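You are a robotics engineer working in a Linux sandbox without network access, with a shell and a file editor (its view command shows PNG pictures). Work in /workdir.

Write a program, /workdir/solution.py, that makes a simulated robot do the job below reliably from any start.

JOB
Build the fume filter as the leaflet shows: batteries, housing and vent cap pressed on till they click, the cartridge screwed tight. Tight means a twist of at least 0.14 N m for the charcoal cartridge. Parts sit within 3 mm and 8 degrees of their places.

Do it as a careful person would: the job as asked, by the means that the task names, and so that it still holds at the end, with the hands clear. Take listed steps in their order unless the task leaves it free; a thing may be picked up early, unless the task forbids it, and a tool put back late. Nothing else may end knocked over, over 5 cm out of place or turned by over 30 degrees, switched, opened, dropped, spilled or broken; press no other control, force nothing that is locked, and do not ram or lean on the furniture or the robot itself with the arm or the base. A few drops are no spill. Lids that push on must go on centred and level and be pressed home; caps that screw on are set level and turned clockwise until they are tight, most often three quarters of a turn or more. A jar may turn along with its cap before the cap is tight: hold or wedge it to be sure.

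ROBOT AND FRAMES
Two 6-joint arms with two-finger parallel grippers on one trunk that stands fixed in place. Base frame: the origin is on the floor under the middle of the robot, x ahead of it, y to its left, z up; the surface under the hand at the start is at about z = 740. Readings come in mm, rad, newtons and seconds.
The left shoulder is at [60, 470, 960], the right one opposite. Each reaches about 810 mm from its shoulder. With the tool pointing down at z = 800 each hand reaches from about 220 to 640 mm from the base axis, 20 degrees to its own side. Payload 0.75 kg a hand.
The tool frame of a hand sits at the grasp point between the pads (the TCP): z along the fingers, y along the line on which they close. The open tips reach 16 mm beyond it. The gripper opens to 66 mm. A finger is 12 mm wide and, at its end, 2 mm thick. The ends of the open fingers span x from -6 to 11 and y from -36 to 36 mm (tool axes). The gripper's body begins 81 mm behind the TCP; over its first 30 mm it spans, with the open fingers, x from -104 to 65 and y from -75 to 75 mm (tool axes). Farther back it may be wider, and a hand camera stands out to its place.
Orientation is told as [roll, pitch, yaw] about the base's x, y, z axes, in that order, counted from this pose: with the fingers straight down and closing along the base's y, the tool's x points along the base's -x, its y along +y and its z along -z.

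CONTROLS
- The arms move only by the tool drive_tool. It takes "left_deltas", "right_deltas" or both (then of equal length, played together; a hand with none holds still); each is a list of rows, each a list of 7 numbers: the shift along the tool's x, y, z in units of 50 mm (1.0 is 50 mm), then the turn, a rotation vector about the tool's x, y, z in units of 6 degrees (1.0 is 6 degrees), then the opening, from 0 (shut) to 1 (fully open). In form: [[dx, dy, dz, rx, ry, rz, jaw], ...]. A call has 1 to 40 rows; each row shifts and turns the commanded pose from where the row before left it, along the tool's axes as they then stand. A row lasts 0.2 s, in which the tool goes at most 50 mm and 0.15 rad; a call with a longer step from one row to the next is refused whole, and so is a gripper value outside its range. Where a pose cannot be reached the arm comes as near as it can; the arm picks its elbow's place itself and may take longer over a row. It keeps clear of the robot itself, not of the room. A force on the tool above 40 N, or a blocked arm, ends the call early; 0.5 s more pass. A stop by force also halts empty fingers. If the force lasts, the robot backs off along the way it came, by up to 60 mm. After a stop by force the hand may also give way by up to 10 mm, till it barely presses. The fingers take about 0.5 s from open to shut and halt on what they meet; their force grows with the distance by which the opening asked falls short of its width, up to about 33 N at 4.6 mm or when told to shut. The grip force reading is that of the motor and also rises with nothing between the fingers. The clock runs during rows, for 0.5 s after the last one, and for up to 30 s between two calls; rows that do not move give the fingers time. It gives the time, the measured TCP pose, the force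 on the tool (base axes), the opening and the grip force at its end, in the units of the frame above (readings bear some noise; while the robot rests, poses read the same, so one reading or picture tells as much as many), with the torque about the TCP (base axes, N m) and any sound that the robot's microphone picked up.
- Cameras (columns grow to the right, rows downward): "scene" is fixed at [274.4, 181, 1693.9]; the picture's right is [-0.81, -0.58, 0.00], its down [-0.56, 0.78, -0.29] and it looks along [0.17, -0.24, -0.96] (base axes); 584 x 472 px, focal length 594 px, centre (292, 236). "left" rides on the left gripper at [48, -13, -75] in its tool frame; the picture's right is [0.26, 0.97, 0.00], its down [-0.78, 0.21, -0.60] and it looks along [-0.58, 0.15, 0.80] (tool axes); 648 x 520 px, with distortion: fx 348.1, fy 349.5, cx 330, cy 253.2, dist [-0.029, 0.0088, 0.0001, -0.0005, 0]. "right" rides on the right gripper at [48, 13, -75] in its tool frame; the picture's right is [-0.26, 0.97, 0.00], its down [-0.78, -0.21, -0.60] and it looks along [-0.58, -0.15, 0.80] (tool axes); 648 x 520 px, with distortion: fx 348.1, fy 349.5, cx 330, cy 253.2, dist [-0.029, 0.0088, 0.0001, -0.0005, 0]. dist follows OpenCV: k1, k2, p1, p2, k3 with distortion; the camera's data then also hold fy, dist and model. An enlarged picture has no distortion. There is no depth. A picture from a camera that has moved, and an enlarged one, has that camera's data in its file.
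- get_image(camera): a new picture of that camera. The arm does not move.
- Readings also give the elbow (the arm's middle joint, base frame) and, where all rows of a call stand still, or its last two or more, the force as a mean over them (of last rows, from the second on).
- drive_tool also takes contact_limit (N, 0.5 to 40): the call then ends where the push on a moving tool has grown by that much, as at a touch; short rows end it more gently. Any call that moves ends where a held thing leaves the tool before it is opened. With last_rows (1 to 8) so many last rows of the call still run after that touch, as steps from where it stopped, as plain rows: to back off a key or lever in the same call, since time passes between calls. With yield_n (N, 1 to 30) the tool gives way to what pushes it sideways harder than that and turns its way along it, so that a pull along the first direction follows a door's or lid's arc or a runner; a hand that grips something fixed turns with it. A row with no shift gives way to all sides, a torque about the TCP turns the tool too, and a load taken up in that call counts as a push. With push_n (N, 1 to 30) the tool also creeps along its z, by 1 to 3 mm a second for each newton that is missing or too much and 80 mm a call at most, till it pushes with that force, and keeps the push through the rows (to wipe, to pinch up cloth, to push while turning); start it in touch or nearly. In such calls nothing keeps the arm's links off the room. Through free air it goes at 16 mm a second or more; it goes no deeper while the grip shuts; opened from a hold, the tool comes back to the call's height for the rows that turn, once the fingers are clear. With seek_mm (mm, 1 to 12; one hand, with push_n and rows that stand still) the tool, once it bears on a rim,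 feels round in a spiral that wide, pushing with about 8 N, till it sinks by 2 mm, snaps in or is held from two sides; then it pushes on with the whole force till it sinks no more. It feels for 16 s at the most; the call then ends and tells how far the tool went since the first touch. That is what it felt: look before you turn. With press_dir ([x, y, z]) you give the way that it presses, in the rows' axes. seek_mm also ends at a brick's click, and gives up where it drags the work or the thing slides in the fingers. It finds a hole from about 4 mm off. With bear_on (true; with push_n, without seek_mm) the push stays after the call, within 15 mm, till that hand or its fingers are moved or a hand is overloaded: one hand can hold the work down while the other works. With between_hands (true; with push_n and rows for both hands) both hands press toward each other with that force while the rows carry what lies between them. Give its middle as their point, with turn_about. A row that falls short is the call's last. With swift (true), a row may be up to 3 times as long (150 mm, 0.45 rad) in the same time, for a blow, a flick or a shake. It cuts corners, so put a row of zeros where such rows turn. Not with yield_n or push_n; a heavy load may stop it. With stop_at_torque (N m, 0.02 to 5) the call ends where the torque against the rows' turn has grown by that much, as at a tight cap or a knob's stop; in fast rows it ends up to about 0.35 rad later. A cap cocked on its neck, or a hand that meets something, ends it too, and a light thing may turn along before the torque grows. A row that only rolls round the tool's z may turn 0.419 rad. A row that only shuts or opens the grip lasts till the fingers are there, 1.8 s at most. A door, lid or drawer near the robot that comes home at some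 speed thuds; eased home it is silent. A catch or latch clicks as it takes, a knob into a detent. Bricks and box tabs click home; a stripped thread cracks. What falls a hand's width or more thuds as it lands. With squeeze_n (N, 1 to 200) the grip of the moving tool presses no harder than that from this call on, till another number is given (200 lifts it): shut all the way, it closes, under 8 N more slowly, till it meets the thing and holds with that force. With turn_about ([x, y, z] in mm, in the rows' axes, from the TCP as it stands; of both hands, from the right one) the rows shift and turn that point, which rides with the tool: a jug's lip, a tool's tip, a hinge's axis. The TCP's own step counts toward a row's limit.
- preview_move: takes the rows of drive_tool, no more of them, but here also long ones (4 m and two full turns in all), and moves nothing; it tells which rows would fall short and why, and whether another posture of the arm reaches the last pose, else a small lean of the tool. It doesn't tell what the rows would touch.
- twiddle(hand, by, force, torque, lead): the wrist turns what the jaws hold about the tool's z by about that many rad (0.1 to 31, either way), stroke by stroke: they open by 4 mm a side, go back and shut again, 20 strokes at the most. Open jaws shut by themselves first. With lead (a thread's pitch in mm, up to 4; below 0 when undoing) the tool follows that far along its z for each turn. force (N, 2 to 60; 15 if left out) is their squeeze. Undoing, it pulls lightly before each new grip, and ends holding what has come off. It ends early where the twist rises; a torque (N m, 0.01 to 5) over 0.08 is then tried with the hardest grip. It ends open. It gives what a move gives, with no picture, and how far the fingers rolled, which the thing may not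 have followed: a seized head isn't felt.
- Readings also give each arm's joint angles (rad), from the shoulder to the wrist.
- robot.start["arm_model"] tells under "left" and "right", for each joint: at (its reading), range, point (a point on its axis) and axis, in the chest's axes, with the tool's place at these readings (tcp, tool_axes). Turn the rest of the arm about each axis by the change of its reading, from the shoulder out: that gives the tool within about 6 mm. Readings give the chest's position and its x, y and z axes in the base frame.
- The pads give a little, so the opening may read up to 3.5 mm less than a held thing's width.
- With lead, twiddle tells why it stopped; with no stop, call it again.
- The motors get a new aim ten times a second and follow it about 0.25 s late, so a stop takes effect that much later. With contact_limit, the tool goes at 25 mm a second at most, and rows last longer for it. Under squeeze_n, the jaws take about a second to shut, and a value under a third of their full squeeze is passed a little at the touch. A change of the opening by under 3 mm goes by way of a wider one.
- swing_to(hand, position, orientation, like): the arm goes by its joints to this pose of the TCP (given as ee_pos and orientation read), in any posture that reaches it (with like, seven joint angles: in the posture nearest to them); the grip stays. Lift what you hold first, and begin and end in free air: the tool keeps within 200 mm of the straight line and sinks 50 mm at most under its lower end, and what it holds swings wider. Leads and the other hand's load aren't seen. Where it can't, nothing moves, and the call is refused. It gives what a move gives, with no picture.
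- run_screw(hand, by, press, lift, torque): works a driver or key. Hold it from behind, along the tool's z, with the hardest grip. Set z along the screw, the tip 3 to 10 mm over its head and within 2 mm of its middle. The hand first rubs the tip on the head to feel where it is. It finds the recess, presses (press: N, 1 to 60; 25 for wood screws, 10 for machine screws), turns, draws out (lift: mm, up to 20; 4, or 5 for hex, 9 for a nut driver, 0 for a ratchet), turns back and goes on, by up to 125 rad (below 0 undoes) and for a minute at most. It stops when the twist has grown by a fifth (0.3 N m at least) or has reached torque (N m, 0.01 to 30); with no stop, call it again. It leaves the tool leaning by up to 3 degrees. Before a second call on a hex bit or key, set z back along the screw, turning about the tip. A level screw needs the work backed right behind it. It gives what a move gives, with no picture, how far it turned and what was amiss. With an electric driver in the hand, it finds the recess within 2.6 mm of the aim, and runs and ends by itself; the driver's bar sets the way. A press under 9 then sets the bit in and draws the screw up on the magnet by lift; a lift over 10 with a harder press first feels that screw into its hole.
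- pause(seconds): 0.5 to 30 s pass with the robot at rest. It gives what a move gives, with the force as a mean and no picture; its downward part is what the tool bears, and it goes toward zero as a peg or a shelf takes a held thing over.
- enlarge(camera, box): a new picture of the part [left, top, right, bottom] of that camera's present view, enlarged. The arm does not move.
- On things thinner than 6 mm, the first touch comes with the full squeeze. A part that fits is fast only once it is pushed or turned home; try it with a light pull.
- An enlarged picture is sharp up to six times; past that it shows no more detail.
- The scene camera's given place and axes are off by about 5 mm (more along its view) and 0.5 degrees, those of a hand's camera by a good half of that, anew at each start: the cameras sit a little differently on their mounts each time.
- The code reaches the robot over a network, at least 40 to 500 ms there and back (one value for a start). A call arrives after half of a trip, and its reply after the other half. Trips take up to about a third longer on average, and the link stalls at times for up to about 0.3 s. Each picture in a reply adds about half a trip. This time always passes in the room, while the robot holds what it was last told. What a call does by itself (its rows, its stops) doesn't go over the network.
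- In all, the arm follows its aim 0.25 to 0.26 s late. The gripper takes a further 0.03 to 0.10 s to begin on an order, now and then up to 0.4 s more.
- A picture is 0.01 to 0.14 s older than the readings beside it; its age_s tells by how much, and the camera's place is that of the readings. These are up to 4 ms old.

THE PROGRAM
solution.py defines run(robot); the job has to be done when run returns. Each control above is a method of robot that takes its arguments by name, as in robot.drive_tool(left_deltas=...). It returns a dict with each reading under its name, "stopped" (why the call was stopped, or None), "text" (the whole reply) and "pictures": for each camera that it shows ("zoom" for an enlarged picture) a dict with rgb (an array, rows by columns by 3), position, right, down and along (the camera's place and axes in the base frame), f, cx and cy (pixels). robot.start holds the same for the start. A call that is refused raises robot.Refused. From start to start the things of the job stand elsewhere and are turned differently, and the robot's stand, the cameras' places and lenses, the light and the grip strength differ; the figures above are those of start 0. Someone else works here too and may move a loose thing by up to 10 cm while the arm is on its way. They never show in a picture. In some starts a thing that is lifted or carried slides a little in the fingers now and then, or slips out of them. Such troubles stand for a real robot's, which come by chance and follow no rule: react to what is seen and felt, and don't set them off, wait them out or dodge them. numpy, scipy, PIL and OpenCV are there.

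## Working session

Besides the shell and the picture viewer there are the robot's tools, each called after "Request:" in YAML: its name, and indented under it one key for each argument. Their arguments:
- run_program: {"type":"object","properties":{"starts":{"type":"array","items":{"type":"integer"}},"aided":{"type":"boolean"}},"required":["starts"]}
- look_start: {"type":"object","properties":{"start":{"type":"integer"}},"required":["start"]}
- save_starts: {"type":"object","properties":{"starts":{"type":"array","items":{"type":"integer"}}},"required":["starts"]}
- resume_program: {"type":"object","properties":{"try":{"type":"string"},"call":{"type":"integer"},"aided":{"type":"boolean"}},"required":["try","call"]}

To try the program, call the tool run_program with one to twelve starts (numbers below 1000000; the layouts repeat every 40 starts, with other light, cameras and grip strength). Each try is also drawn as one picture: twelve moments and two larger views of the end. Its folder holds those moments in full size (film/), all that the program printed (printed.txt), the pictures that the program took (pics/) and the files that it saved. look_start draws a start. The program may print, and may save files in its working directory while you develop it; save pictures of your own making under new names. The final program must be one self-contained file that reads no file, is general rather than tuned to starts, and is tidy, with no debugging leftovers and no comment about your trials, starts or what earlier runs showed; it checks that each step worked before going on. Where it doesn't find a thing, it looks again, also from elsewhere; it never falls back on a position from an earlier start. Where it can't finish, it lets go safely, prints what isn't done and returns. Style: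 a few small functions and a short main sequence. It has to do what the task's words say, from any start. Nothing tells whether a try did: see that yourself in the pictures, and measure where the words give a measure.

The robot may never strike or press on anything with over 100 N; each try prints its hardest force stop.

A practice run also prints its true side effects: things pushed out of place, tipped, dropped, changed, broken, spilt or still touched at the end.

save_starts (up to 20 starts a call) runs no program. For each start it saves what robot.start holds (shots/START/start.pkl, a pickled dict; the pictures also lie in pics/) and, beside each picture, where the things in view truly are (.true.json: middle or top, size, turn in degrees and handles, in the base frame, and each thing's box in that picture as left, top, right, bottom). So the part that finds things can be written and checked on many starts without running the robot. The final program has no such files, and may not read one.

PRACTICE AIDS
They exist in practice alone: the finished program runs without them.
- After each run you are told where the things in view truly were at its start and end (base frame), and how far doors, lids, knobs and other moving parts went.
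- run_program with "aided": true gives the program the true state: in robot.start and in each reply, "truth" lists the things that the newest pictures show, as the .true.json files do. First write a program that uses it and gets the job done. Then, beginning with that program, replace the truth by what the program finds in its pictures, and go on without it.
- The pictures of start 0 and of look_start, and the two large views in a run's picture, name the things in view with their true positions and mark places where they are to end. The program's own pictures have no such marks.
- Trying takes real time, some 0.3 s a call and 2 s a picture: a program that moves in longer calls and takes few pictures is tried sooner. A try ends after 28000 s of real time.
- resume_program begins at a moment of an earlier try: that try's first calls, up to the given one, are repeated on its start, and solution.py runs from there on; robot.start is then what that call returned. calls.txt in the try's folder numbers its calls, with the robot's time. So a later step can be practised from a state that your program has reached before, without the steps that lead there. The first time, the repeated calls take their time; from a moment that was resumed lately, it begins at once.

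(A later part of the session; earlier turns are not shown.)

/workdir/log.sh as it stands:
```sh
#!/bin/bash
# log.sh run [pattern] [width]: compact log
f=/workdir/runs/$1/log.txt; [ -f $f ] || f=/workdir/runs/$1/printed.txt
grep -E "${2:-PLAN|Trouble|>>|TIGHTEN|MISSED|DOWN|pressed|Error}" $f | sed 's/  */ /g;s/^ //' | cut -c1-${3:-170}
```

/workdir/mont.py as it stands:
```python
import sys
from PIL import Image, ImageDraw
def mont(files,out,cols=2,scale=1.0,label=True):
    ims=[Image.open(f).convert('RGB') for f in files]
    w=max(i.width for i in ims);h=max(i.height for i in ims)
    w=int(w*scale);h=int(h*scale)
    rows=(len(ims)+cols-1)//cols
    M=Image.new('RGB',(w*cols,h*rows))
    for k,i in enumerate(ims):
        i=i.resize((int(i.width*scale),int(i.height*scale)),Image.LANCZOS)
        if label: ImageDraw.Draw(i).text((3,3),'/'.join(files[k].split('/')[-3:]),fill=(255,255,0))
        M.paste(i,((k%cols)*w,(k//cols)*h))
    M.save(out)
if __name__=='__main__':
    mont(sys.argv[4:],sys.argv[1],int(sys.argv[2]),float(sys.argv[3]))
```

```bash
cd /workdir; for s in 0 7; do ./log.sh 038_start$s "PLAN|Trouble|set down|>>" 120; grep -E "TRUTH|found" runs/038_start$s/log.txt | tail -9 | sed 's/  */ /g' | cut -c1-300; done; python mont.py m.png 2 1.1 $(ls runs/038_start0/z*.jpg | tail -1) $(ls runs/038_start7/z*.jpg | tail -1) $(ls runs/038_start0/pics/*left.png | tail -1) $(ls runs/038_start7/pics/*right.png | tail -1)
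```

```text
PLAN fan 7.1R50/40(1.7,0.4) RIGHTS[288,27>290,-75] 3
set down [1.4 -0.2 -2.5 | -0.0 -0.3 -0.0] [-4.5, -4.6, 7.5]
PLAN fan 5.2L50/40(1.7,-1.0) RIGHTS[290,-73>290,0] 26
set down [1.2 -0.1 0.4 | 0.1 -0.2 -0.2] [-5.0, 6.4, 8.4]
PLAN battery 11.3R50/40(1.8,0.4) RIGHTS[434,-167>290,-75] 48
set down [5.2 -3.2 3.9 | -0.2 -1.2 -0.2] [-4.9, -5.7, 12.5]
PLAN battery 3.0R0/40(1.8,1.8)[356,-168>390,-200] 69
set down [-2.0 -0.2 -0.3 | -0.1 0.3 0.1] [-7.7, -6.0, 13.6]
PLAN battery 6.9R-40/40(2.3,-1.0) RIGHTS[390,-198>290,75] 89
set down [3.4 -2.3 5.0 | -0.4 -1.0 -0.2] [-2.0, -3.7, 10.4]
PLAN battery 9.2L-40/40(2.1,-1.0) RIGHTS[292,78>290,-150] 116
set down [-0.2 1.3 -3.1 | -0.1 0.2 0.1] [-4.4, 9.5, 8.2]
PLAN cartridge 8.5R-40/50(1.8,-1.0) RIGHTS[459,-99>290,75] 137
set down [5.5 0.1 2.8 | 0.0 -1.2 0.3] [-0.5, 0.7, 7.1]
PLAN dust filter 8.4L-40/34(2.2,-1.0) RIGHTS[382,177>415,-75] 159
set down [0.0 0.6 -4.3 | -0.2 0.2 0.0] [-8.0, 8.3, 6.3]
PLAN vent cap 8.8R-40/50(1.6,0.7) RIGHTS[570,-229>365,-25] 185
set down [0.1 -3.2 5.0 | -0.1 -0.4 0.1] [-5.9, -7.2, 12.9]
PLAN vent cap 3.3R0/50(1.2,1.8)[367,-22>390,-200] 205
set down [-0.1 0.6 -1.5 | 0.1 -0.2 -0.0] [0.8, 0.8, 11.5]
PLAN vent cap 10.3R-40/50(2.2,0.7) RIGHTS[390,-200>365,-25] 224
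set down [1.5 -3.0 5.3 | -0.2 -0.5 -0.2] [-4.4, -5.0, 11.8]
Trouble: not found: fan, dust filter
TRUTH 245 chas 424,88,0 y-176; fan 289,-1,0 y-89 TILT180; dust 420,-78,-7 y179 TILT90; batt 291,-153,0 y88 TILT180; batt 290,-75,0 y-89 TILT90; hous 572,159,0 y91; cart 288,74,-6 y180 TILT90; vent 362,-27,0 y68 TILT180;
TRUTH 246 chas 424,88,0 y-176; fan 289,-1,0 y-89 TILT180; dust 420,-78,-7 y179 TILT90; batt 291,-153,0 y88 TILT180; batt 290,-75,0 y-89 TILT90; hous 572,159,0 y91; cart 288,74,-6 y180 TILT90; vent 362,-27,0 y68 TILT180;
 found chassis (0, 0.0) 1.43 [427.2 87.0 740.0 | -0.0 -0.0 -176.2] 0
 found housing (0, 0.0) 1.41 [574.8 158.6 740.0 | 0.0 0.0 91.0] 0
 found battery (1, 0.0) 1.13 [293.2 -74.5 740.0 | 0.0 0.0 89.9] 5
 found vent cap (2, 0.0) 1.10 [365.6 -28.0 740.0 | 0.0 0.0 0.8] 6
 found cartridge (1, 0.0) 1.07 [291.0 72.2 740.0 | -0.0 -0.0 -90.3] 8
 found battery (2, 0.0) 0.95 [295.3 -153.0 740.0 | 0.0 0.0 88.9] 5
Trouble: not found: fan, dust filter
PLAN fan 7.0R50/40(1.5,-1.0) RIGHTS[444,-213>315,0] 3
set down [6.2 -3.6 8.7 | -0.5 -1.5 -0.2] [-5.0, -6.9, 14.4]
PLAN fan 7.2L-40/40(1.8,0.8) RIGHTS[318,6>315,100] 25
set down [5.4 3.9 3.6 | 0.7 -1.4 -0.1] [-3.7, 2.9, 11.3]
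PLAN battery 3.5R24/40(1.7,1.9)[539,-209>465,-200] 46
set down [-1.9 0.9 0.7 | 0.1 0.4 -0.1] [-4.2, -3.1, 8.4]
PLAN battery 5.8R50/40(2.1,-1.0) RIGHTS[466,-198>315,0] 66
set down [3.6 -2.9 3.1 | -0.2 -0.9 -0.1] [-3.6, -6.1, 11.8]
PLAN battery 11.8L50/40(1.0,-1.0) RIGHTS[322,-95>415,100] 87
set down [-0.3 -0.5 -3.4 | -0.3 -0.0 0.2] [-4.2, 5.7, 4.0]
PLAN battery 3.5L0/40(1.4,1.6)[414,99>390,150] 109
set down [-0.2 -0.9 1.4 | -0.1 0.0 -0.2] [-7.1, 6.8, 10.0]
PLAN battery 6.8L-40/40(2.0,-1.0) RIGHTS[390,149>315,-75] 128
set down [-0.1 0.8 -1.2 | -0.0 -0.1 0.2] [-3.6, 7.1, 7.4]
PLAN cartridge 11.0R50/50(1.3,1.2) RIGHTS[555,-15>340,-175] 152
set down [0.5 -2.0 -1.8 | -0.5 -0.3 0.0] [1.4, 1.1, 2.7]
PLAN dust filter 9.5L-40/34(1.9,-1.0) RIGHTS[469,167>415,100] 173
set down [2.7 1.4 2.2 | 0.0 -0.5 -0.1] [-6.8, 4.8, 11.3]
PLAN vent cap 13.7R-40/50(1.4,0.5) RIGHTS[567,-125>465,-175] 195
set down [1.9 -0.0 -2.0 | 0.1 -0.1 0.0] [-8.8, -2.8, 7.0]
PLAN vent cap 3.3R0/50(1.4,1.6)[465,-173>440,-200] 220
set down [-0.2 -0.2 0.0 | 0.2 0.2 -0.2] [2.1, 1.1, 10.5]
PLAN vent cap 15.1R-40/50(1.9,-1.0) RIGHTS[439,-199>365,150] 242
set down [1.2 1.1 -2.6 | -0.1 -0.4 0.4] [-1.1, 0.4, 4.2]
Trouble: not found: fan, dust filter
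TRUTH 265 chas 430,-38,0 y106; fan 302,99,0 y-178 TILT180; dust 411,96,-7 y1 TILT90; batt 306,-3,0 y92 TILT90; batt 301,-82,0 y-90 TILT180; hous 583,104,0 y41; cart 336,-180,-10 y-179 TILT90; vent 358,154,0 y109 TILT180;
TRUTH 266 chas 430,-38,0 y106; fan 302,99,0 y-178 TILT180; dust 411,96,-7 y1 TILT90; batt 306,-3,0 y92 TILT90; batt 301,-82,0 y-90 TILT180; hous 583,104,0 y41; cart 336,-180,-10 y-179 TILT90; vent 358,154,0 y109 TILT180;
 found chassis (0, 0.0) 1.48 [434.3 -39.4 740.0 | 0.0 0.0 -74.8] 0
 found housing (0, 0.0) 1.42 [589.0 101.8 740.0 | 0.0 0.0 40.4] 0
 found battery (1, 0.0) 1.12 [310.2 -1.7 740.0 | 0.0 0.0 91.5] 9
 found cartridge (1, 0.0) 1.08 [338.8 -181.0 740.0 | 0.0 0.0 -89.3] 7
 found vent cap (2, 0.0) 1.05 [364.0 153.9 740.0 | 0.0 0.0 -3.2] 3
 found battery (2, 0.0) 0.96 [304.2 -81.7 740.0 | 0.0 0.0 89.6] 13
Trouble: not found: fan, dust filter
```

View /workdir/m.png

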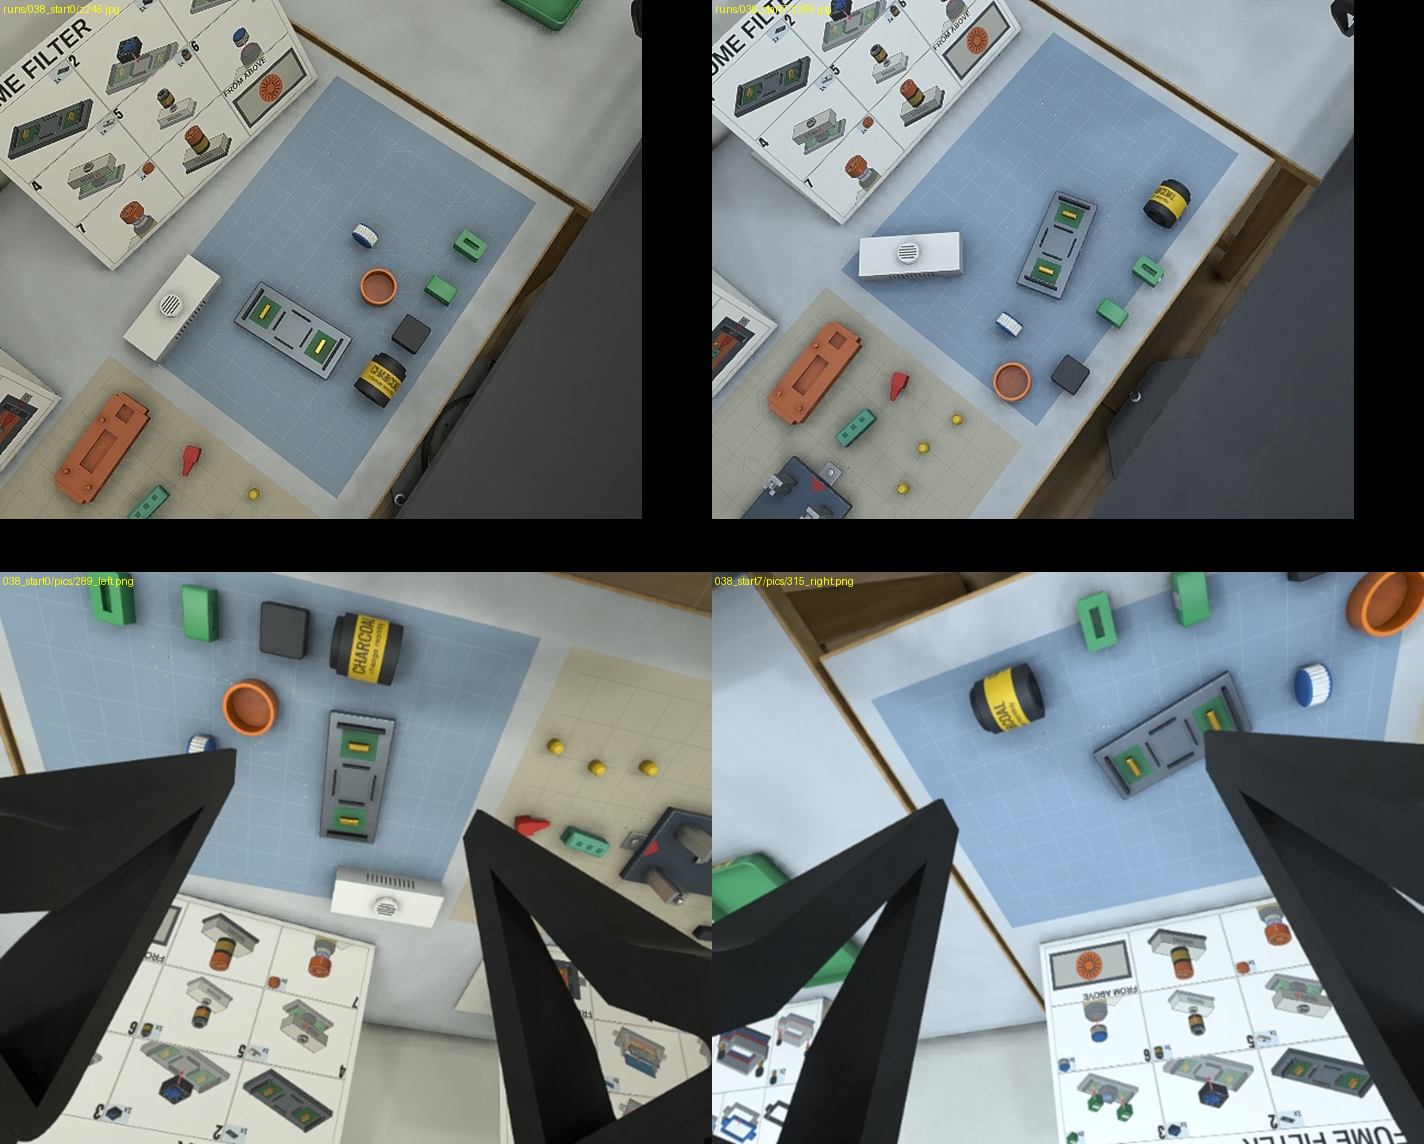

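```bash
cd /workdir && ls && wc -l src/*.py && cat build.sh
```

```text
__pycache__
an1.py
an3.py
build.sh
cal1.py
cart1.py
dimfit.py
dimfit2.py
ed.py
exp1.py
exp2.py
exp3.py
exp4.py
exp5.py
exp6.py
exp7.py
exp8.py
exp9.py
fingfit.py
head7.py
hop1.py
hop2.py
hop3.py
hop4.py
hop5.py
hop6.py
kin0.py
lay.py
lay2.py
lib.py
log.sh
m.png
m.sh
mont.py
pics
plantest.py
pt2.py
pt3.py
pt4.py
runs
shots
sol_034.py
solution.py
src
src_029
src_036
st1.py
st2.py
start0
sum.sh
sv1.py
sv2.py
sv3.py
t2.py
tmp
vt.py
x1.py
x2.py
x3.py
  165 src/a_geom.py
   57 src/b_parts.py
  146 src/c_see.py
   43 src/d_kin.py
  161 src/e_arm.py
  345 src/f_plan.py
   91 src/g_survey.py
  347 src/h_job.py
  151 src/h_main.py
   93 src/y_debug.py
 1599 total
#!/bin/bash
# build.sh dev|final [extra files]
cd /workdir; m=$1; shift
F="src/a_geom.py src/b_parts.py src/c_see.py src/d_kin.py src/e_arm.py src/f_plan.py $(ls src/g_*.py src/h_*.py 2>/dev/null)"
if [ $m = final ]; then cat $F | grep -v '#D$' > solution.py; elif [ $m = lib ]; then cat $F src/y_debug.py > lib.py; else cat $F src/y_debug.py "$@" > solution.py; fi
```

```bash
cd /workdir && cat src/a_geom.py src/b_parts.py src/c_see.py
```

```text
"""Builds the fume filter: fan, batteries, housing, cartridge, dust filter and vent cap.

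The scene camera maps the parts. Every grasp and every placement is then steered by the hand's
camera, which fits the outlines of known shapes. Lengths are in mm; poses are 4 x 4 matrices.
"""
import contextlib
import copy
import functools
import itertools
from typing import NamedTuple

import cv2
import numpy as np
from scipy.spatial import ConvexHull
from scipy.spatial.transform import Rotation

TABLE = 740.0
BENCH = np.array([(210, 680), (-330, 390)])  # the span in x and y where the parts are looked for
TIGHT = 0.14  # N m
HANDS = ("left", "right")
DOWN = np.diag([-1.0, 1.0, -1.0])
deg = np.radians


class Trouble(Exception):
    """A step did not go as it should."""


# ---------------------------------------------------------------- poses

def pose(place=(0, 0, 0), axes=np.eye(3)):
    T = np.eye(4)
    T[:3, :3], T[:3, 3] = axes, place
    return T


def turn(vector):
    return Rotation.from_rotvec(vector).as_matrix()


def turn_of(axes):
    return Rotation.from_matrix(axes[:3, :3]).as_rotvec()


def shift(x=0, y=0, z=0):
    return pose((x, y, z))


def spin(angle):
    return pose(axes=turn((0, 0, angle)))


def flat(x, y, yaw, z=TABLE):
    return shift(x, y, z) @ spin(yaw)


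def inv(T):
    return pose(-T[:3, :3].T @ T[:3, 3], T[:3, :3].T)


def apply(T, points):
    return np.asarray(points) @ T[:3, :3].T + T[:3, 3]


def twist(T):
    return np.r_[T[:3, 3], turn_of(T)]


def untwist(v):
    return pose(v[:3], turn(v[3:]))


def yaw_of(T):
    return np.arctan2(T[1, 0] - T[0, 1], T[0, 0] + T[1, 1])


def tilt_of(T):
    return np.arccos(np.clip(T[2, 2], -1, 1))


def wrap(angle, period=2 * np.pi):
    return (angle + period / 2) % period - period / 2


def norm(v):
    return np.linalg.norm(v, axis=-1)


def between(A, B, share):
    return pose(A[:3, 3] + share * (B[:3, 3] - A[:3, 3]), A[:3, :3] @ turn(share * turn_of(inv(A) @ B)))


# ---------------------------------------------------------------- shapes

# What a piece has more of than its surroundings, as weights on log red, green and blue.
DARK, LIGHT = (-0.33, -0.33, -0.33), (0.6, 0.4, 0.0)
GREEN, BLUE, WARM, GOLD = (-0.9, 1.4, -0.5), (-1.0, 0.0, 1.0), (0.8, 0.0, -0.8), (0.9, -0.2, -0.5)
PALE, GREY, PLAIN = (0.6, -0.2, 0.3), (1.0, 0.1, -0.85), (0.0, 0.0, 0.0)


class Piece:
    """A convex piece of a thing. Its outline is looked for by its tint; a solid one hides others."""

    def __init__(self, points, tint=PLAIN, solid=True):
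        self.points, self.tint, self.solid = np.asarray(points, float), np.array(tint), solid
        hull = ConvexHull(self.points)
        self.planes = np.unique(hull.equations.round(5), axis=0)
        face = np.repeat(np.arange(len(hull.simplices)), 3)
        other = hull.neighbors.ravel()
        ends = np.stack([np.roll(hull.simplices, k, 1).ravel() for k in (1, 2)], 1)
        self.ends = ends[face < other]
        self.faces = hull.equations[face[face < other]], hull.equations[other[face < other]]

    def moved(self, T):
        return Piece(apply(T, self.points), self.tint, self.solid)

    def outline(self, eye, spacing):
        """Points along the outline as seen from the eye, each with the ways that are outward and along."""
        front = [f[:, :3] @ eye + f[:, 3] > 0 for f in self.faces]
        ends = self.ends[front[0] != front[1]]
        a, b = self.points[ends[:, 0]], self.points[ends[:, 1]]
        run = np.r_[0, np.cumsum(norm(b - a))]
        at = np.arange(spacing / 2, run[-1], spacing)
        k = np.searchsorted(run, at) - 1
        share = (at - run[k]) / (run[k + 1] - run[k])
        points = a[k] + share[:, None] * (b - a)[k]
        out = np.cross(points - eye, (b - a)[k])
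        out *= (np.sign(np.sum(out * (points - self.points.mean(0)), 1)) / norm(out))[:, None]
        return points, out, (b - a)[k] / norm(b - a)[k, None]

    def hides(self, eye, points, margin):
        start = self.planes[:, :3] @ eye + self.planes[:, 3] - margin
        rate = (points - eye) @ self.planes[:, :3].T
        t = -start / np.where(np.abs(rate) < 1e-9, 1e-9, rate)
        enter = np.where(rate <= -1e-9, t, 0).max(1).clip(0)
        return enter < np.where(rate > -1e-9, t, 1).min(1).clip(None, 1)


def oblong(sx, sy, z, corner=0.0):
    arcs = [(0.0,)] * 4 if not corner else [deg(90 * k + np.array([0, 22.5, 45, 67.5, 90])) for k in range(4)]
    return [(i * (sx / 2 - corner) + corner * np.cos(a), j * (sy / 2 - corner) + corner * np.sin(a), z)
            for (i, j), arc in zip(((1, 1), (-1, 1), (-1, -1), (1, -1)), arcs) for a in arc]


def ring(radius, z):
    return [(radius * np.cos(a), radius * np.sin(a), z) for a in deg(np.arange(0, 360, 10))]


def block(sx, sy, z0, z1, tint=PLAIN, at=np.eye(4), bevel=0.0, corner=0.0):
    points = oblong(sx, sy, z0, corner) + oblong(sx, sy, z1 - bevel, corner)
    if bevel:
        points += oblong(sx - 2 * bevel, sy - 2 * bevel, z1, corner)
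    return Piece(apply(at, points), tint)


def drum(radius, z0, z1, tint=PLAIN, bevel=0.0):
    return Piece(ring(radius, z0) + ring(radius, z1 - bevel) + (ring(radius - bevel, z1) if bevel else []), tint)


def patch(sx, sy, tint, at):
    return Piece(apply(at, oblong(sx, sy, 0) + oblong(sx, sy, 0.05)), tint, solid=False)


def disc(radius, z, tint):
    return Piece(ring(radius, z) + ring(radius, z + 0.05), tint, solid=False)


# ---------------------------------------------------------------- the parts, each with its origin under its middle

def chassis_shape():
    pieces = [block(152, 68, 0, 9.5), patch(151, 67.2, GREY, shift(z=9.7))]
    for end in (spin(0), spin(np.pi)):
        pieces += [patch(30, 38, GREEN, end @ shift(45, 0, 10.1)),
                   block(6.8, 21.8, 10, 17, GOLD, end @ shift(45), bevel=1.3),
                   block(3.9, 49.1, 10, 20.7, DARK, end @ shift(64.7), bevel=1.6)]
    return pieces + [block(2.85, 29.7, 10, 15.8, DARK, spin(k * np.pi / 2) @ shift(22), bevel=1) for k in range(4)]


def housing_shape():
    upright = pose(axes=turn((np.pi / 2, 0, 0)))
    grille = [patch(n, 1.95, DARK, shift(0, 4 * k, 39)) for k, n in zip(range(-2, 3), (18, 24, 25, 24, 18))]
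    vents = [patch(1.95, 15, DARK, spin(a) @ shift(6 * k, -28, 15) @ upright) for k in range(-5, 6) for a in (0, np.pi)]
    tops = [patch(140, 56, LIGHT, shift(z=30.2)), disc(14.9, 38.95, LIGHT)]
    return [block(140, 56, 0, 30.2, LIGHT), drum(16, 30, 38.9, bevel=1.2)] + tops + grille + vents


def cap_shape():
    return [drum(25, 0, 25, WARM)] + [patch(13, 2, DARK, spin(k * np.pi / 8) @ shift(14.5, 0, 25)) for k in range(16)]


def finger_shape(opening):
    tip = [(x, y, 16.0) for x in (-1.42, 8.92) for y in (0.06, 0.66)]
    root = [(x, y, -30.0) for x in (-17.56, 17.61) for y in (4.44, 22.49)]
    knuckle = [(x, y, z) for x, z in ((-17.6, -29), (21, -27), (33, -44), (34, -80), (-36, -80)) for y in (4.4, 36)]
    return [Piece((np.array(points) + (0, opening / 2, 0)) * (1, side, 1), tint)
            for points, tint in ((tip + root, DARK), (knuckle, PLAIN)) for side in (1, -1)]


SHAPES = {
    "chassis": chassis_shape(),
    "fan": [block(40, 40, 1.5, 20, DARK, corner=3.3), disc(18.6, 20, (-1, 0, 0.3)), disc(8.4, 20, (0, 0.4, 0.6))],
    "battery": [block(26, 40, 0, 21.8, GREEN, bevel=0.65, corner=3.3), patch(22, 12, PALE, shift(z=21.8))],
    "housing": housing_shape(),
    "cartridge": [drum(25, 0, 11.6, DARK), drum(25, 11.6, 38.5, WARM), drum(25, 38.5, 50, DARK, 0.8), drum(21.2, 50, 56.5, DARK, 1)],
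    "dust filter": [drum(17, 17.8, 20, BLUE, 0.5), drum(16.7, 3, 17.8), drum(17, 1, 3, BLUE)],
    "vent cap": cap_shape(),
}

# The faces that a part shows from above. Here the tint is a colour: log red, green and blue, less the mat's.
WHITE, SKY = (0.48, 0.37, 0.27), (-0.52, -0.23, 0.06)
FACES = {
    "chassis": [patch(152, 68, (-0.06, -0.12, -0.16), shift(z=10)),
                *(patch(30, 38, (-0.62, -0.31, -0.66), shift(x, 0, 10.1)) for x in (-45, 45))],
    "fan": [patch(42, 42, (-0.8, -0.78, -0.72), shift(z=20)), disc(8.4, 20, SKY)],
    "battery": [patch(26, 40, (-0.41, 0.08, -0.4), shift(z=22)), patch(22, 12, WHITE, shift(z=22))],
    "housing": [patch(140, 56, WHITE, shift(z=30.2))],
    "cartridge": [disc(25, 52, (-0.7, -0.79, -0.85))],
    "dust filter": [disc(17, 20, SKY)],
    "vent cap": [disc(25, 25, (0.42, -0.16, -0.75))],
}
# A part that has fallen over shows the colour of its first face, but for the band round these two: its length and colour.
BANDS = {"cartridge": (27, (0.25, 0.05, -1.1)), "dust filter": (20, (-0.1, -0.05, -0.05))}


# ---------------------------------------------------------------- fitting outlines to a picture

class View:
    """A picture with its lens and the pose that was given for its camera."""

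    def __init__(self, picture):
        self.rgb = np.asarray(picture["rgb"], np.float32)
        self.focal = np.array([picture["f"], picture.get("fy", picture["f"])])
        self.centre = np.array([picture["cx"], picture["cy"]])
        self.bend = picture["dist"][:2] if "dist" in picture else (0, 0)
        axes = np.array([picture[k] for k in ("right", "down", "along")]).T
        self.pose = pose(picture["position"], Rotation.from_matrix(axes).as_matrix())
        self.size = np.array(self.rgb.shape[1::-1])
        self.smooth = cv2.GaussianBlur(self.rgb, (0, 0), 0.7)

    def project(self, points):
        xy = points[..., :2] / np.maximum(points[..., 2:], 1.0)
        r2 = np.minimum(np.sum(xy ** 2, -1, keepdims=True), 2.5)
        return xy * (1 + self.bend[0] * r2 + self.bend[1] * r2 ** 2) * self.focal + self.centre - 0.5

    def shows(self, pixels, border=4):
        return np.all((pixels > border) & (pixels < self.size - 1 - border), -1)

    def sample(self, image, pixels):
        pixels = pixels.astype(np.float32)
        return cv2.remap(image, pixels[..., 0], pixels[..., 1], cv2.INTER_LINEAR, borderMode=cv2.BORDER_REPLICATE)


class Outline:
    """The parts of a thing's outlines that a view shows when the thing is at T in the camera's frame."""

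    def __init__(self, view, pieces, T, blockers=(), gap=4.0):
        eye = inv(T)[:3, 3]
        spacing = gap * max(norm(eye), 40) / view.focal[0]
        drawn = [p for p in pieces if p.tint.any()]
        found = [p.outline(eye, spacing) for p in drawn]
        points, out, along = (np.vstack([f[k] for f in found]) for k in range(3))
        which = np.concatenate([np.full(len(f[0]), k) for k, f in enumerate(found)])
        seen = apply(T, points)
        keep = view.shows(view.project(seen)) & (seen[:, 2] > 5)
        for piece in pieces:
            if piece.solid:
                keep[keep] = ~piece.hides(eye, points[keep], -0.15)
        for others, U, margin in blockers:
            local = apply(inv(U), seen)
            for piece in others:
                if piece.solid:
                    keep[keep] = ~piece.hides(inv(U)[:3, 3], local[keep], margin)
        self.points, self.tints = points[keep], np.array([p.tint for p in drawn], np.float32)[which[keep]]
        self.pixels = view.project(seen[keep])
        tangent = view.project(apply(T, self.points + 0.05 * along[keep])) - self.pixels
        outward = view.project(apply(T, self.points + 0.05 * out[keep])) - self.pixels
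        normal = tangent[:, ::-1] * (1, -1)
        self.normals = normal * (np.sign(np.sum(normal * outward, 1)) / (norm(normal) + 1e-12))[:, None]


def edges(view, outline, reach):
    """For each outline point: offsets along its normal at which there are edges, and how well each fits its tint."""
    steps = np.arange(-reach - 2.5, reach + 2.6, 0.5)
    line = outline.pixels[:, None] + steps[:, None] * outline.normals[:, None]
    side = (outline.normals[:, ::-1] * (1, -1))[:, None]
    colour = sum(view.sample(view.smooth, line + k * side) for k in (-1, 0, 1)) / 3
    slope = norm(colour[:, 2:] - colour[:, :-2])
    before, here, after = slope[:, 3:-5], slope[:, 4:-4], slope[:, 5:-3]
    level = np.einsum("nsc,nc->ns", np.log(colour + 15), outline.tints)
    contrast = level[:, 2:-8] - level[:, 8:-2]
    peak = (here > before) & (here >= after) & (here > 1.5) & (contrast > 0.04)
    offsets = steps[5:-5] + 0.25 * (before - after) / np.minimum(before - 2 * here + after, -1e-6)
    return np.where(peak, offsets, 0), np.where(peak, np.minimum(contrast / 0.2, 1), 0)


def match(view, outline, reach):
    """The offset of the likeliest edge at each outline point, and its weight."""
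    offsets, quality = edges(view, outline, reach)
    best = np.argmax(quality * np.exp(-(offsets / reach) ** 2), 1)[:, None]
    return np.take_along_axis(offsets, best, 1)[:, 0], np.take_along_axis(quality, best, 1)[:, 0]


def leverage(view, outline, T):
    """How far each outline point moves along its normal when the thing shifts or turns in its own frame."""
    moved = [view.project(apply(T @ untwist(v), outline.points)) for v in np.eye(6) * 1e-3]
    return np.stack([np.sum((m - outline.pixels) * outline.normals, 1) for m in moved], 1) * 1e3


def support(view, outline):
    """The share of the outline that lies on fitting edges."""
    if len(outline.points) < 12:
        return 0.0
    offsets, quality = match(view, outline, 2.0)
    return float(np.mean(np.sqrt(quality) * (np.abs(offsets) < 1.3)))


def refine(view, pieces, T, prior, spread, blockers=(), reaches=(10, 7, 5, 3, 2, 2)):
    """Move a thing from T onto the edges, and score the fit. `spread` tells how far it may lie from `prior`, in its own axes."""
    stiff = np.diag(1 / np.asarray(spread, float) ** 2) if np.ndim(spread) == 1 else np.linalg.inv(spread)
    for reach in reaches:
        outline = Outline(view, pieces, T, blockers)
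        if len(outline.points) < 12:
            return T, 0.0
        offsets, quality = match(view, outline, reach)
        J, step, away = leverage(view, outline, T), np.zeros(6), twist(inv(prior) @ T)
        for scale in reach * np.array([1.0, 0.6, 0.4, 0.3]):
            w = quality / (1 + ((offsets - J @ step) / scale) ** 2) ** 2 / (1 + reach / 2) ** 2
            step = np.linalg.solve(J.T @ (J * w[:, None]) + stiff, J.T @ (w * offsets) - stiff @ away)
        T = T @ untwist(step)
    return T, support(view, Outline(view, pieces, T, blockers)) - min(0.004 * away @ stiff @ away, 0.1)


def best_fit(view, pieces, starts, *priors, **options):
    return max((refine(view, pieces, T, *priors, **options) for T in starts), key=lambda fit: fit[1])


def slide(view, pieces, T, reach, blockers=(), count=1):
    """Poses like T, slid across the line of sight by up to `reach` pixels to where the outline fits best."""
    outline = Outline(view, pieces, T, blockers, gap=7.0)
    if len(outline.points) < 8:
        return []
    depths, level = apply(T, outline.points)[:, 2:], cv2.GaussianBlur(np.log(view.rgb + 15), (0, 0), 2.5)
    steps = np.array(list(itertools.product(range(-reach, reach + 1, 2), repeat=2))) * np.median(depths) / view.focal
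    pixels = outline.pixels + steps[:, None] * view.focal / depths
    slope = sum(np.einsum("snc,nc->sn", view.sample(cv2.Sobel(level, cv2.CV_32F, 1 - k, k) / 8, pixels),
                          outline.tints * outline.normals[:, k:k + 1]) for k in (0, 1))
    score, found = np.sum(np.clip(-slope, -0.01, 0.035) * view.shows(pixels, 0), 1), []
    for _ in range(count):
        best = steps[score.argmax()]
        found.append(shift(*best) @ T)
        score[norm(steps - best) < 9 * np.median(depths) / view.focal[0]] = -np.inf
    return found


HOPS = [shift(z=z) for z in (6, -6)] + [pose(axes=turn(sign * np.array(step))) for sign in (1, -1)
                                        for step in ((0.06, 0, 0), (0, 0.06, 0), (0, 0, 0.08), (0, 0, 0.25))]


def search(view, pieces, guess, spread, blockers, reach, enough):
    """The best fit within `reach` pixels of a guess. It hops about till the score is enough or gets no better."""
    starts = [guess] + slide(view, pieces, guess, reach, blockers, 1 + reach // 30)
    best, idle = best_fit(view, pieces, starts, guess, spread, blockers, reaches=(16, 12) * (reach > 30) + (10, 7, 5, 3, 2, 2)), 0
    for hop in HOPS * 3:
        if best[1] > enough or idle == len(HOPS):
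            break
        fit = best_fit(view, pieces, slide(view, pieces, best[0] @ hop, 24, blockers) or [guess], guess, spread, blockers, reaches=(7, 5, 3, 2, 2))
        best, idle = (fit, 0) if fit[1] > best[1] + 0.02 else (best, idle + 1)
    return best
```

```bash
cd /workdir && cat src/g_survey.py src/h_main.py
```

```text
# ---------------------------------------------------------------- finding the parts in a picture of the whole bench

CELL, BORDER = 2.5, 40
CHART = np.stack(np.meshgrid(*(np.arange(low - CELL * BORDER, high + CELL * BORDER, CELL) for low, high in BENCH), indexing="ij"), -1)
INNER = np.s_[BORDER:-BORDER, BORDER:-BORDER]
PERCHES = (14, 44, 96)  # the heights at which a part may come to lie on the assembly


class Chart:
    """A view redrawn as from straight above, with its colours told against the mat's."""

    def __init__(self, view):
        self.view, self.plain = view, 0.0
        middle = norm(CHART - (420, 20)) < 140
        self.plain = np.nanmedian(self.colours(0)[middle], 0)
        mask = cv2.morphologyEx(np.uint8(self.likeness(np.zeros(3), 0) > 0.5), cv2.MORPH_OPEN, np.ones((5, 5)))
        labels = cv2.connectedComponents(mask)[1]
        self.mat = np.percentile(CHART[labels == np.bincount(labels[middle & (mask > 0)], minlength=1).argmax()], (0.3, 99.7), 0)

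    def colours(self, height):
        view = self.view
        pixels = view.project(apply(inv(view.pose), np.dstack([CHART, np.full(CHART.shape[:2], TABLE + height)])))
        return np.where(view.shows(pixels, 0)[..., None], np.log(view.sample(view.smooth, pixels) + 15) - self.plain, np.nan)

    def likeness(self, colour, height):
        off = self.colours(height) - colour
        light = off.mean(-1)
        hue = norm(off - light[..., None]) / (0.06 + 0.2 * norm(colour - colour.mean()))
        return np.nan_to_num(1 / (1 + (light / 0.3) ** 2 + hue ** 2)).astype(np.float32)

    def marks(self, thing, lift):
        """For each face that shows: where the chart has its colour, and points just inside and just outside its edge."""
        above = np.array([0, 0, 1e4])
        for face in thing.faces:
            edge, out, _ = face.outline(above, max(4, np.ptp(face.points[:, :2], axis=0).max() / 14))
            shown = ~np.any([p.hides(above, edge - 3 * out + (0, 0, 7), 0) for p in thing.pieces if p.solid], 0)
            if shown.mean() > 0.3:
                yield self.likeness(face.tint, face.points[0, 2] + lift), (edge - 3 * out)[shown], (edge + 4 * out)[shown]

    def by_colour(self, thing, lift):
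        """The likeliest poses of a thing at some height over the table, each with a score."""
        marks, places = list(self.marks(thing, lift)), CHART[INNER]
        period = 2 * np.pi / (1 if thing.name == "chassis" else max(thing.kind.sides, 2))
        yaws = [0.0] if thing.kind.sides == ROUND else np.arange(0, period, 4 / thing.radius)
        scores = np.zeros((len(yaws), *places.shape[:2]), np.float32)
        for (score, yaw), (likeness, *rings) in itertools.product(zip(scores, yaws), marks):
            for points, sign in zip(rings, (1, -1)):
                cells = np.rint(apply(spin(yaw), points)[:, :2] / CELL).astype(int) + BORDER
                score += sum(likeness[i:i + len(score), j:j + score.shape[1]] for i, j in cells) * (sign / len(cells) / len(marks))
        best = scores.max(0) - np.minimum(norm(places - places.clip(*self.mat)) / 400, 0.2)
        for _ in range(4):
            i, j = np.unravel_index(best.argmax(), best.shape)
            yield best[i, j], flat(*places[i, j], yaws[scores[:, i, j].argmax()], TABLE + lift)
            best[norm(places - places[i, j]) < 25] = -1

    def finds(self, thing, lift):
        """Those poses, moved onto the picture's edges and scored by them too."""
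        nudges = (0, -30, 30) if thing.name == "fan" else (0, -7.5, 7.5) if thing.name == "vent cap" else (0,)
        for (score, at), end in itertools.product(self.by_colour(thing, lift), (0, np.pi) if thing.kind.sides == 1 else (0,)):
            if score > 0.2:
                guess = inv(self.view.pose) @ at @ spin(end)
                starts = [guess @ spin(deg(a)) for a in nudges]
                T, edges = best_fit(self.view, thing.pieces, starts, guess, [4, 4, 0.5, 0.01, 0.01, 0.5], reaches=(4, 3, 2, 2))
                yield score + edges, flat(*(self.view.pose @ T)[:2, 3], yaw_of(self.view.pose @ T), TABLE + lift)

    def ways(self, thing, fallen):
        """Scored poses and postures of a thing. One that may have fallen can lie tipped over, or on the assembly."""
        ways = [(UPRIGHT, 0, 0.0)]
        if fallen and thing.name in FALLS:
            ways += [(posture, 0, 0.35) for posture in FALLS[thing.name]] + [(UPRIGHT, lift, 0.1) for lift in PERCHES]
        for posture, lift, doubt in ways:
            for score, at in self.finds(thing if posture == thing.posture else Thing(thing.name, None, posture), lift):
                known = posture == thing.posture != UPRIGHT
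                yield score - doubt + (0.05 * np.cos(yaw_of(inv(thing.pose) @ at)) if known else 0), at, posture, thing

    def locate(self, things, known=(), fallen=()):
        """Give their poses to those of the things that show apart from the known ones. Returns the rest."""
        missing, known = list(things), list(known)
        finds = [find for thing in things for find in self.ways(thing, thing.name in fallen)]
        for score, at, posture, thing in sorted(finds, key=lambda find: (find[3].name != "chassis", -find[0])):
            gap = min([25] + [other.gap(apply(at, [(0, 0, 5)])) for other in known])
            if score > 0.85 and thing in missing and (0 < gap < 12 if at[2, 3] > TABLE else gap > 8):
                print("      found", thing.name, tuple(posture), "%.2f" % score, show(at), "" if thing.pose is None else "%.0f" % norm(at[:2, 3] - thing.pose[:2, 3]))  #D
                if posture != thing.posture:
                    thing.lay(posture)
                thing.pose = at
                missing.remove(thing)
                known.append(thing)
        return missing


# ---------------------------------------------------------------- the job

def scene_chart(bench):
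    corners = bench.scene.project(apply(inv(bench.scene.pose), list(itertools.product(*BENCH, (TABLE, TABLE + 60)))))
    box = [int(v) for v in np.clip([corners.min(0), corners.max(0)], 0, bench.scene.size - 1).ravel()]
    return Chart(View(bench.robot.enlarge(camera="scene", box=box)["pictures"]["zoom"]))


def park(bench):
    for arm in bench.arms:
        if norm(arm.tool[:3, 3] - arm.home[:3, 3]) > 40:
            carry(arm, arm.home, bench.others())
        if arm.astray:
            arm.restate_aim()


def survey(bench):
    """Find everything anew with the arms out of the way: by the scene camera, and what it misses by the hands' cameras."""
    park(bench)
    chart = scene_chart(bench)
    bench.mat, missing = chart.mat, chart.locate([bench.base, *bench.loose], (), bench.fallen)
    for arm in bench.arms:
        if missing:
            arm.jaw = OPEN
            carry(arm, pose((300, -90 * arm.chain.sense, 1060), DOWN), [])
            missing = Chart(arm.view()).locate(missing, bench.others(*missing), bench.fallen)
            park(bench)
    bench.fallen |= {thing.name for thing in missing}
    if missing:
        raise Trouble("not found: " + ", ".join(thing.name for thing in missing))


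def put_away(bench, load):
    """Stand the part that a hand holds on a free spot of the mat, away from where the hand has been."""
    arm, thing = load.arm, load.thing
    arm.move(shift(z=20) @ arm.tool)
    if scene_chart(bench).locate([bench.base]):
        Chart(arm.view()).locate([bench.base])
    grasp = to_better_place(bench, thing, [load], [Thing("cartridge", flat(*arm.tool[:2, 3], 0))])
    set_down(grasp if grasp.arm else load._replace(end=load.start), load.hold, bench.others(thing))


def free_hands(bench):
    """After a mishap, put away what a hand still has between its fingers, and open them."""
    for arm in bench.arms:
        for _ in range(2):
            if arm.load:
                arm.grip(0)
            if arm.load and arm.width > 15:
                tries(bench, lambda bench: put_away(bench, arm.load))
        if arm.jaw == 0:
            let_go(arm)
            withdraw(arm)
        arm.load = None


def come_down(bench, grips):
    """Bring a hand down on the assembly with one of these grips. Returns the grasp."""
    grasp = cheapest(grasps_at(bench, bench.base, grips))
    if not grasp.arm:
        raise Trouble("the assembly is out of reach")
    reach(grasp, bench.loose)
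    return grasp


def mount(bench, grasp):
    """Take a part, put it in its seat and fasten it."""
    arm, part, base = grasp.arm, grasp.thing, bench.base
    seat, others = inv(base.pose) @ grasp.end, bench.others(part, base)
    rehearsed = part.kind.hides and rehearse(grasp, base, seat, [part, *others])
    hold = bring_over(arm, part, pick(grasp, [base, *others]), base, seat, others, rehearsed)
    clicked = insert(arm, part, hold, base, seat)
    built, screwed = base.plus(part, seat), part.name == "cartridge"
    if not screwed:
        let_go(arm)
        if not clicked and not seated(part, lie(arm, part, built, seat), 3, 8):
            raise Trouble(f"the {part.name} does not stay in its seat")
    arm.load, bench.base, bench.untight = None, built, screwed
    bench.steps.pop(0)
    bench.loose.remove(part)
    bench.cap_loose = part.name == "vent cap" and not clicked
    if part.kind.press:
        bench.relatched()
    if screwed:
        screw(bench, arm)
    else:
        withdraw(arm)


def press_home(bench, grips):
    """Press with the fingertips till a latch snaps. If none does, twice, the part has to be all the way down already."""
    for _ in range(2):
        grasp = come_down(bench, grips)
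        clicked, height = grasp.arm.press(30), (grasp.arm.tool @ grasp.hold)[2, 3]
        print("  TIPS", clicked, "%.1f" % (height - TABLE))  #D
        withdraw(grasp.arm)
        if clicked:
            return
    if height > TABLE:
        raise Trouble("a latch does not take")


def advance(bench):
    """Make the next move."""
    if bench.unlatched():
        press_home(bench, ON_HOUSING)
        bench.relatched()
    elif bench.cap_loose:
        press_home(bench, ON_CAP)  # its click in a firm grip would jolt the housing off
        bench.cap_loose = False
    elif bench.untight and not bench.too_far_to_screw():
        screw(bench, come_down(bench, ON_CARTRIDGE).arm)
    else:
        grasp = next_grasp(bench)
        print("PLAN", grasp.thing.name, desc(grasp), grasp.mounts, bench.robot.n)  #D
        others = bench.others(grasp.thing)
        if grasp.thing is bench.base:
            drag(grasp, others)
        elif grasp.mounts:
            mount(bench, grasp)
        else:
            relocate(grasp, others)


def tries(bench, *steps):
    """Take these steps in turn. Returns whether all went well."""
    try:
        for step in steps:
            step(bench)
    except (Trouble, bench.robot.Refused) as trouble:
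        print("Trouble:", trouble)
        bench.troubles += 1
        bench.fallen |= {arm.load.thing.name for arm in bench.arms if arm.load}
        return False
    return True


def run(robot):
    robot = Counted(robot)  #D
    bench = Bench(robot)
    for _ in range(40):
        ready = tries(bench, free_hands, survey)
        if not bench.undone() or bench.troubles > 12:
            break
        if ready:
            checkpoint(bench)  #D
            tries(bench, advance)
    tries(bench, free_hands, park)
    print("Not done: " + "; ".join(bench.undone()) if bench.undone() else "The fume filter is built.")
```

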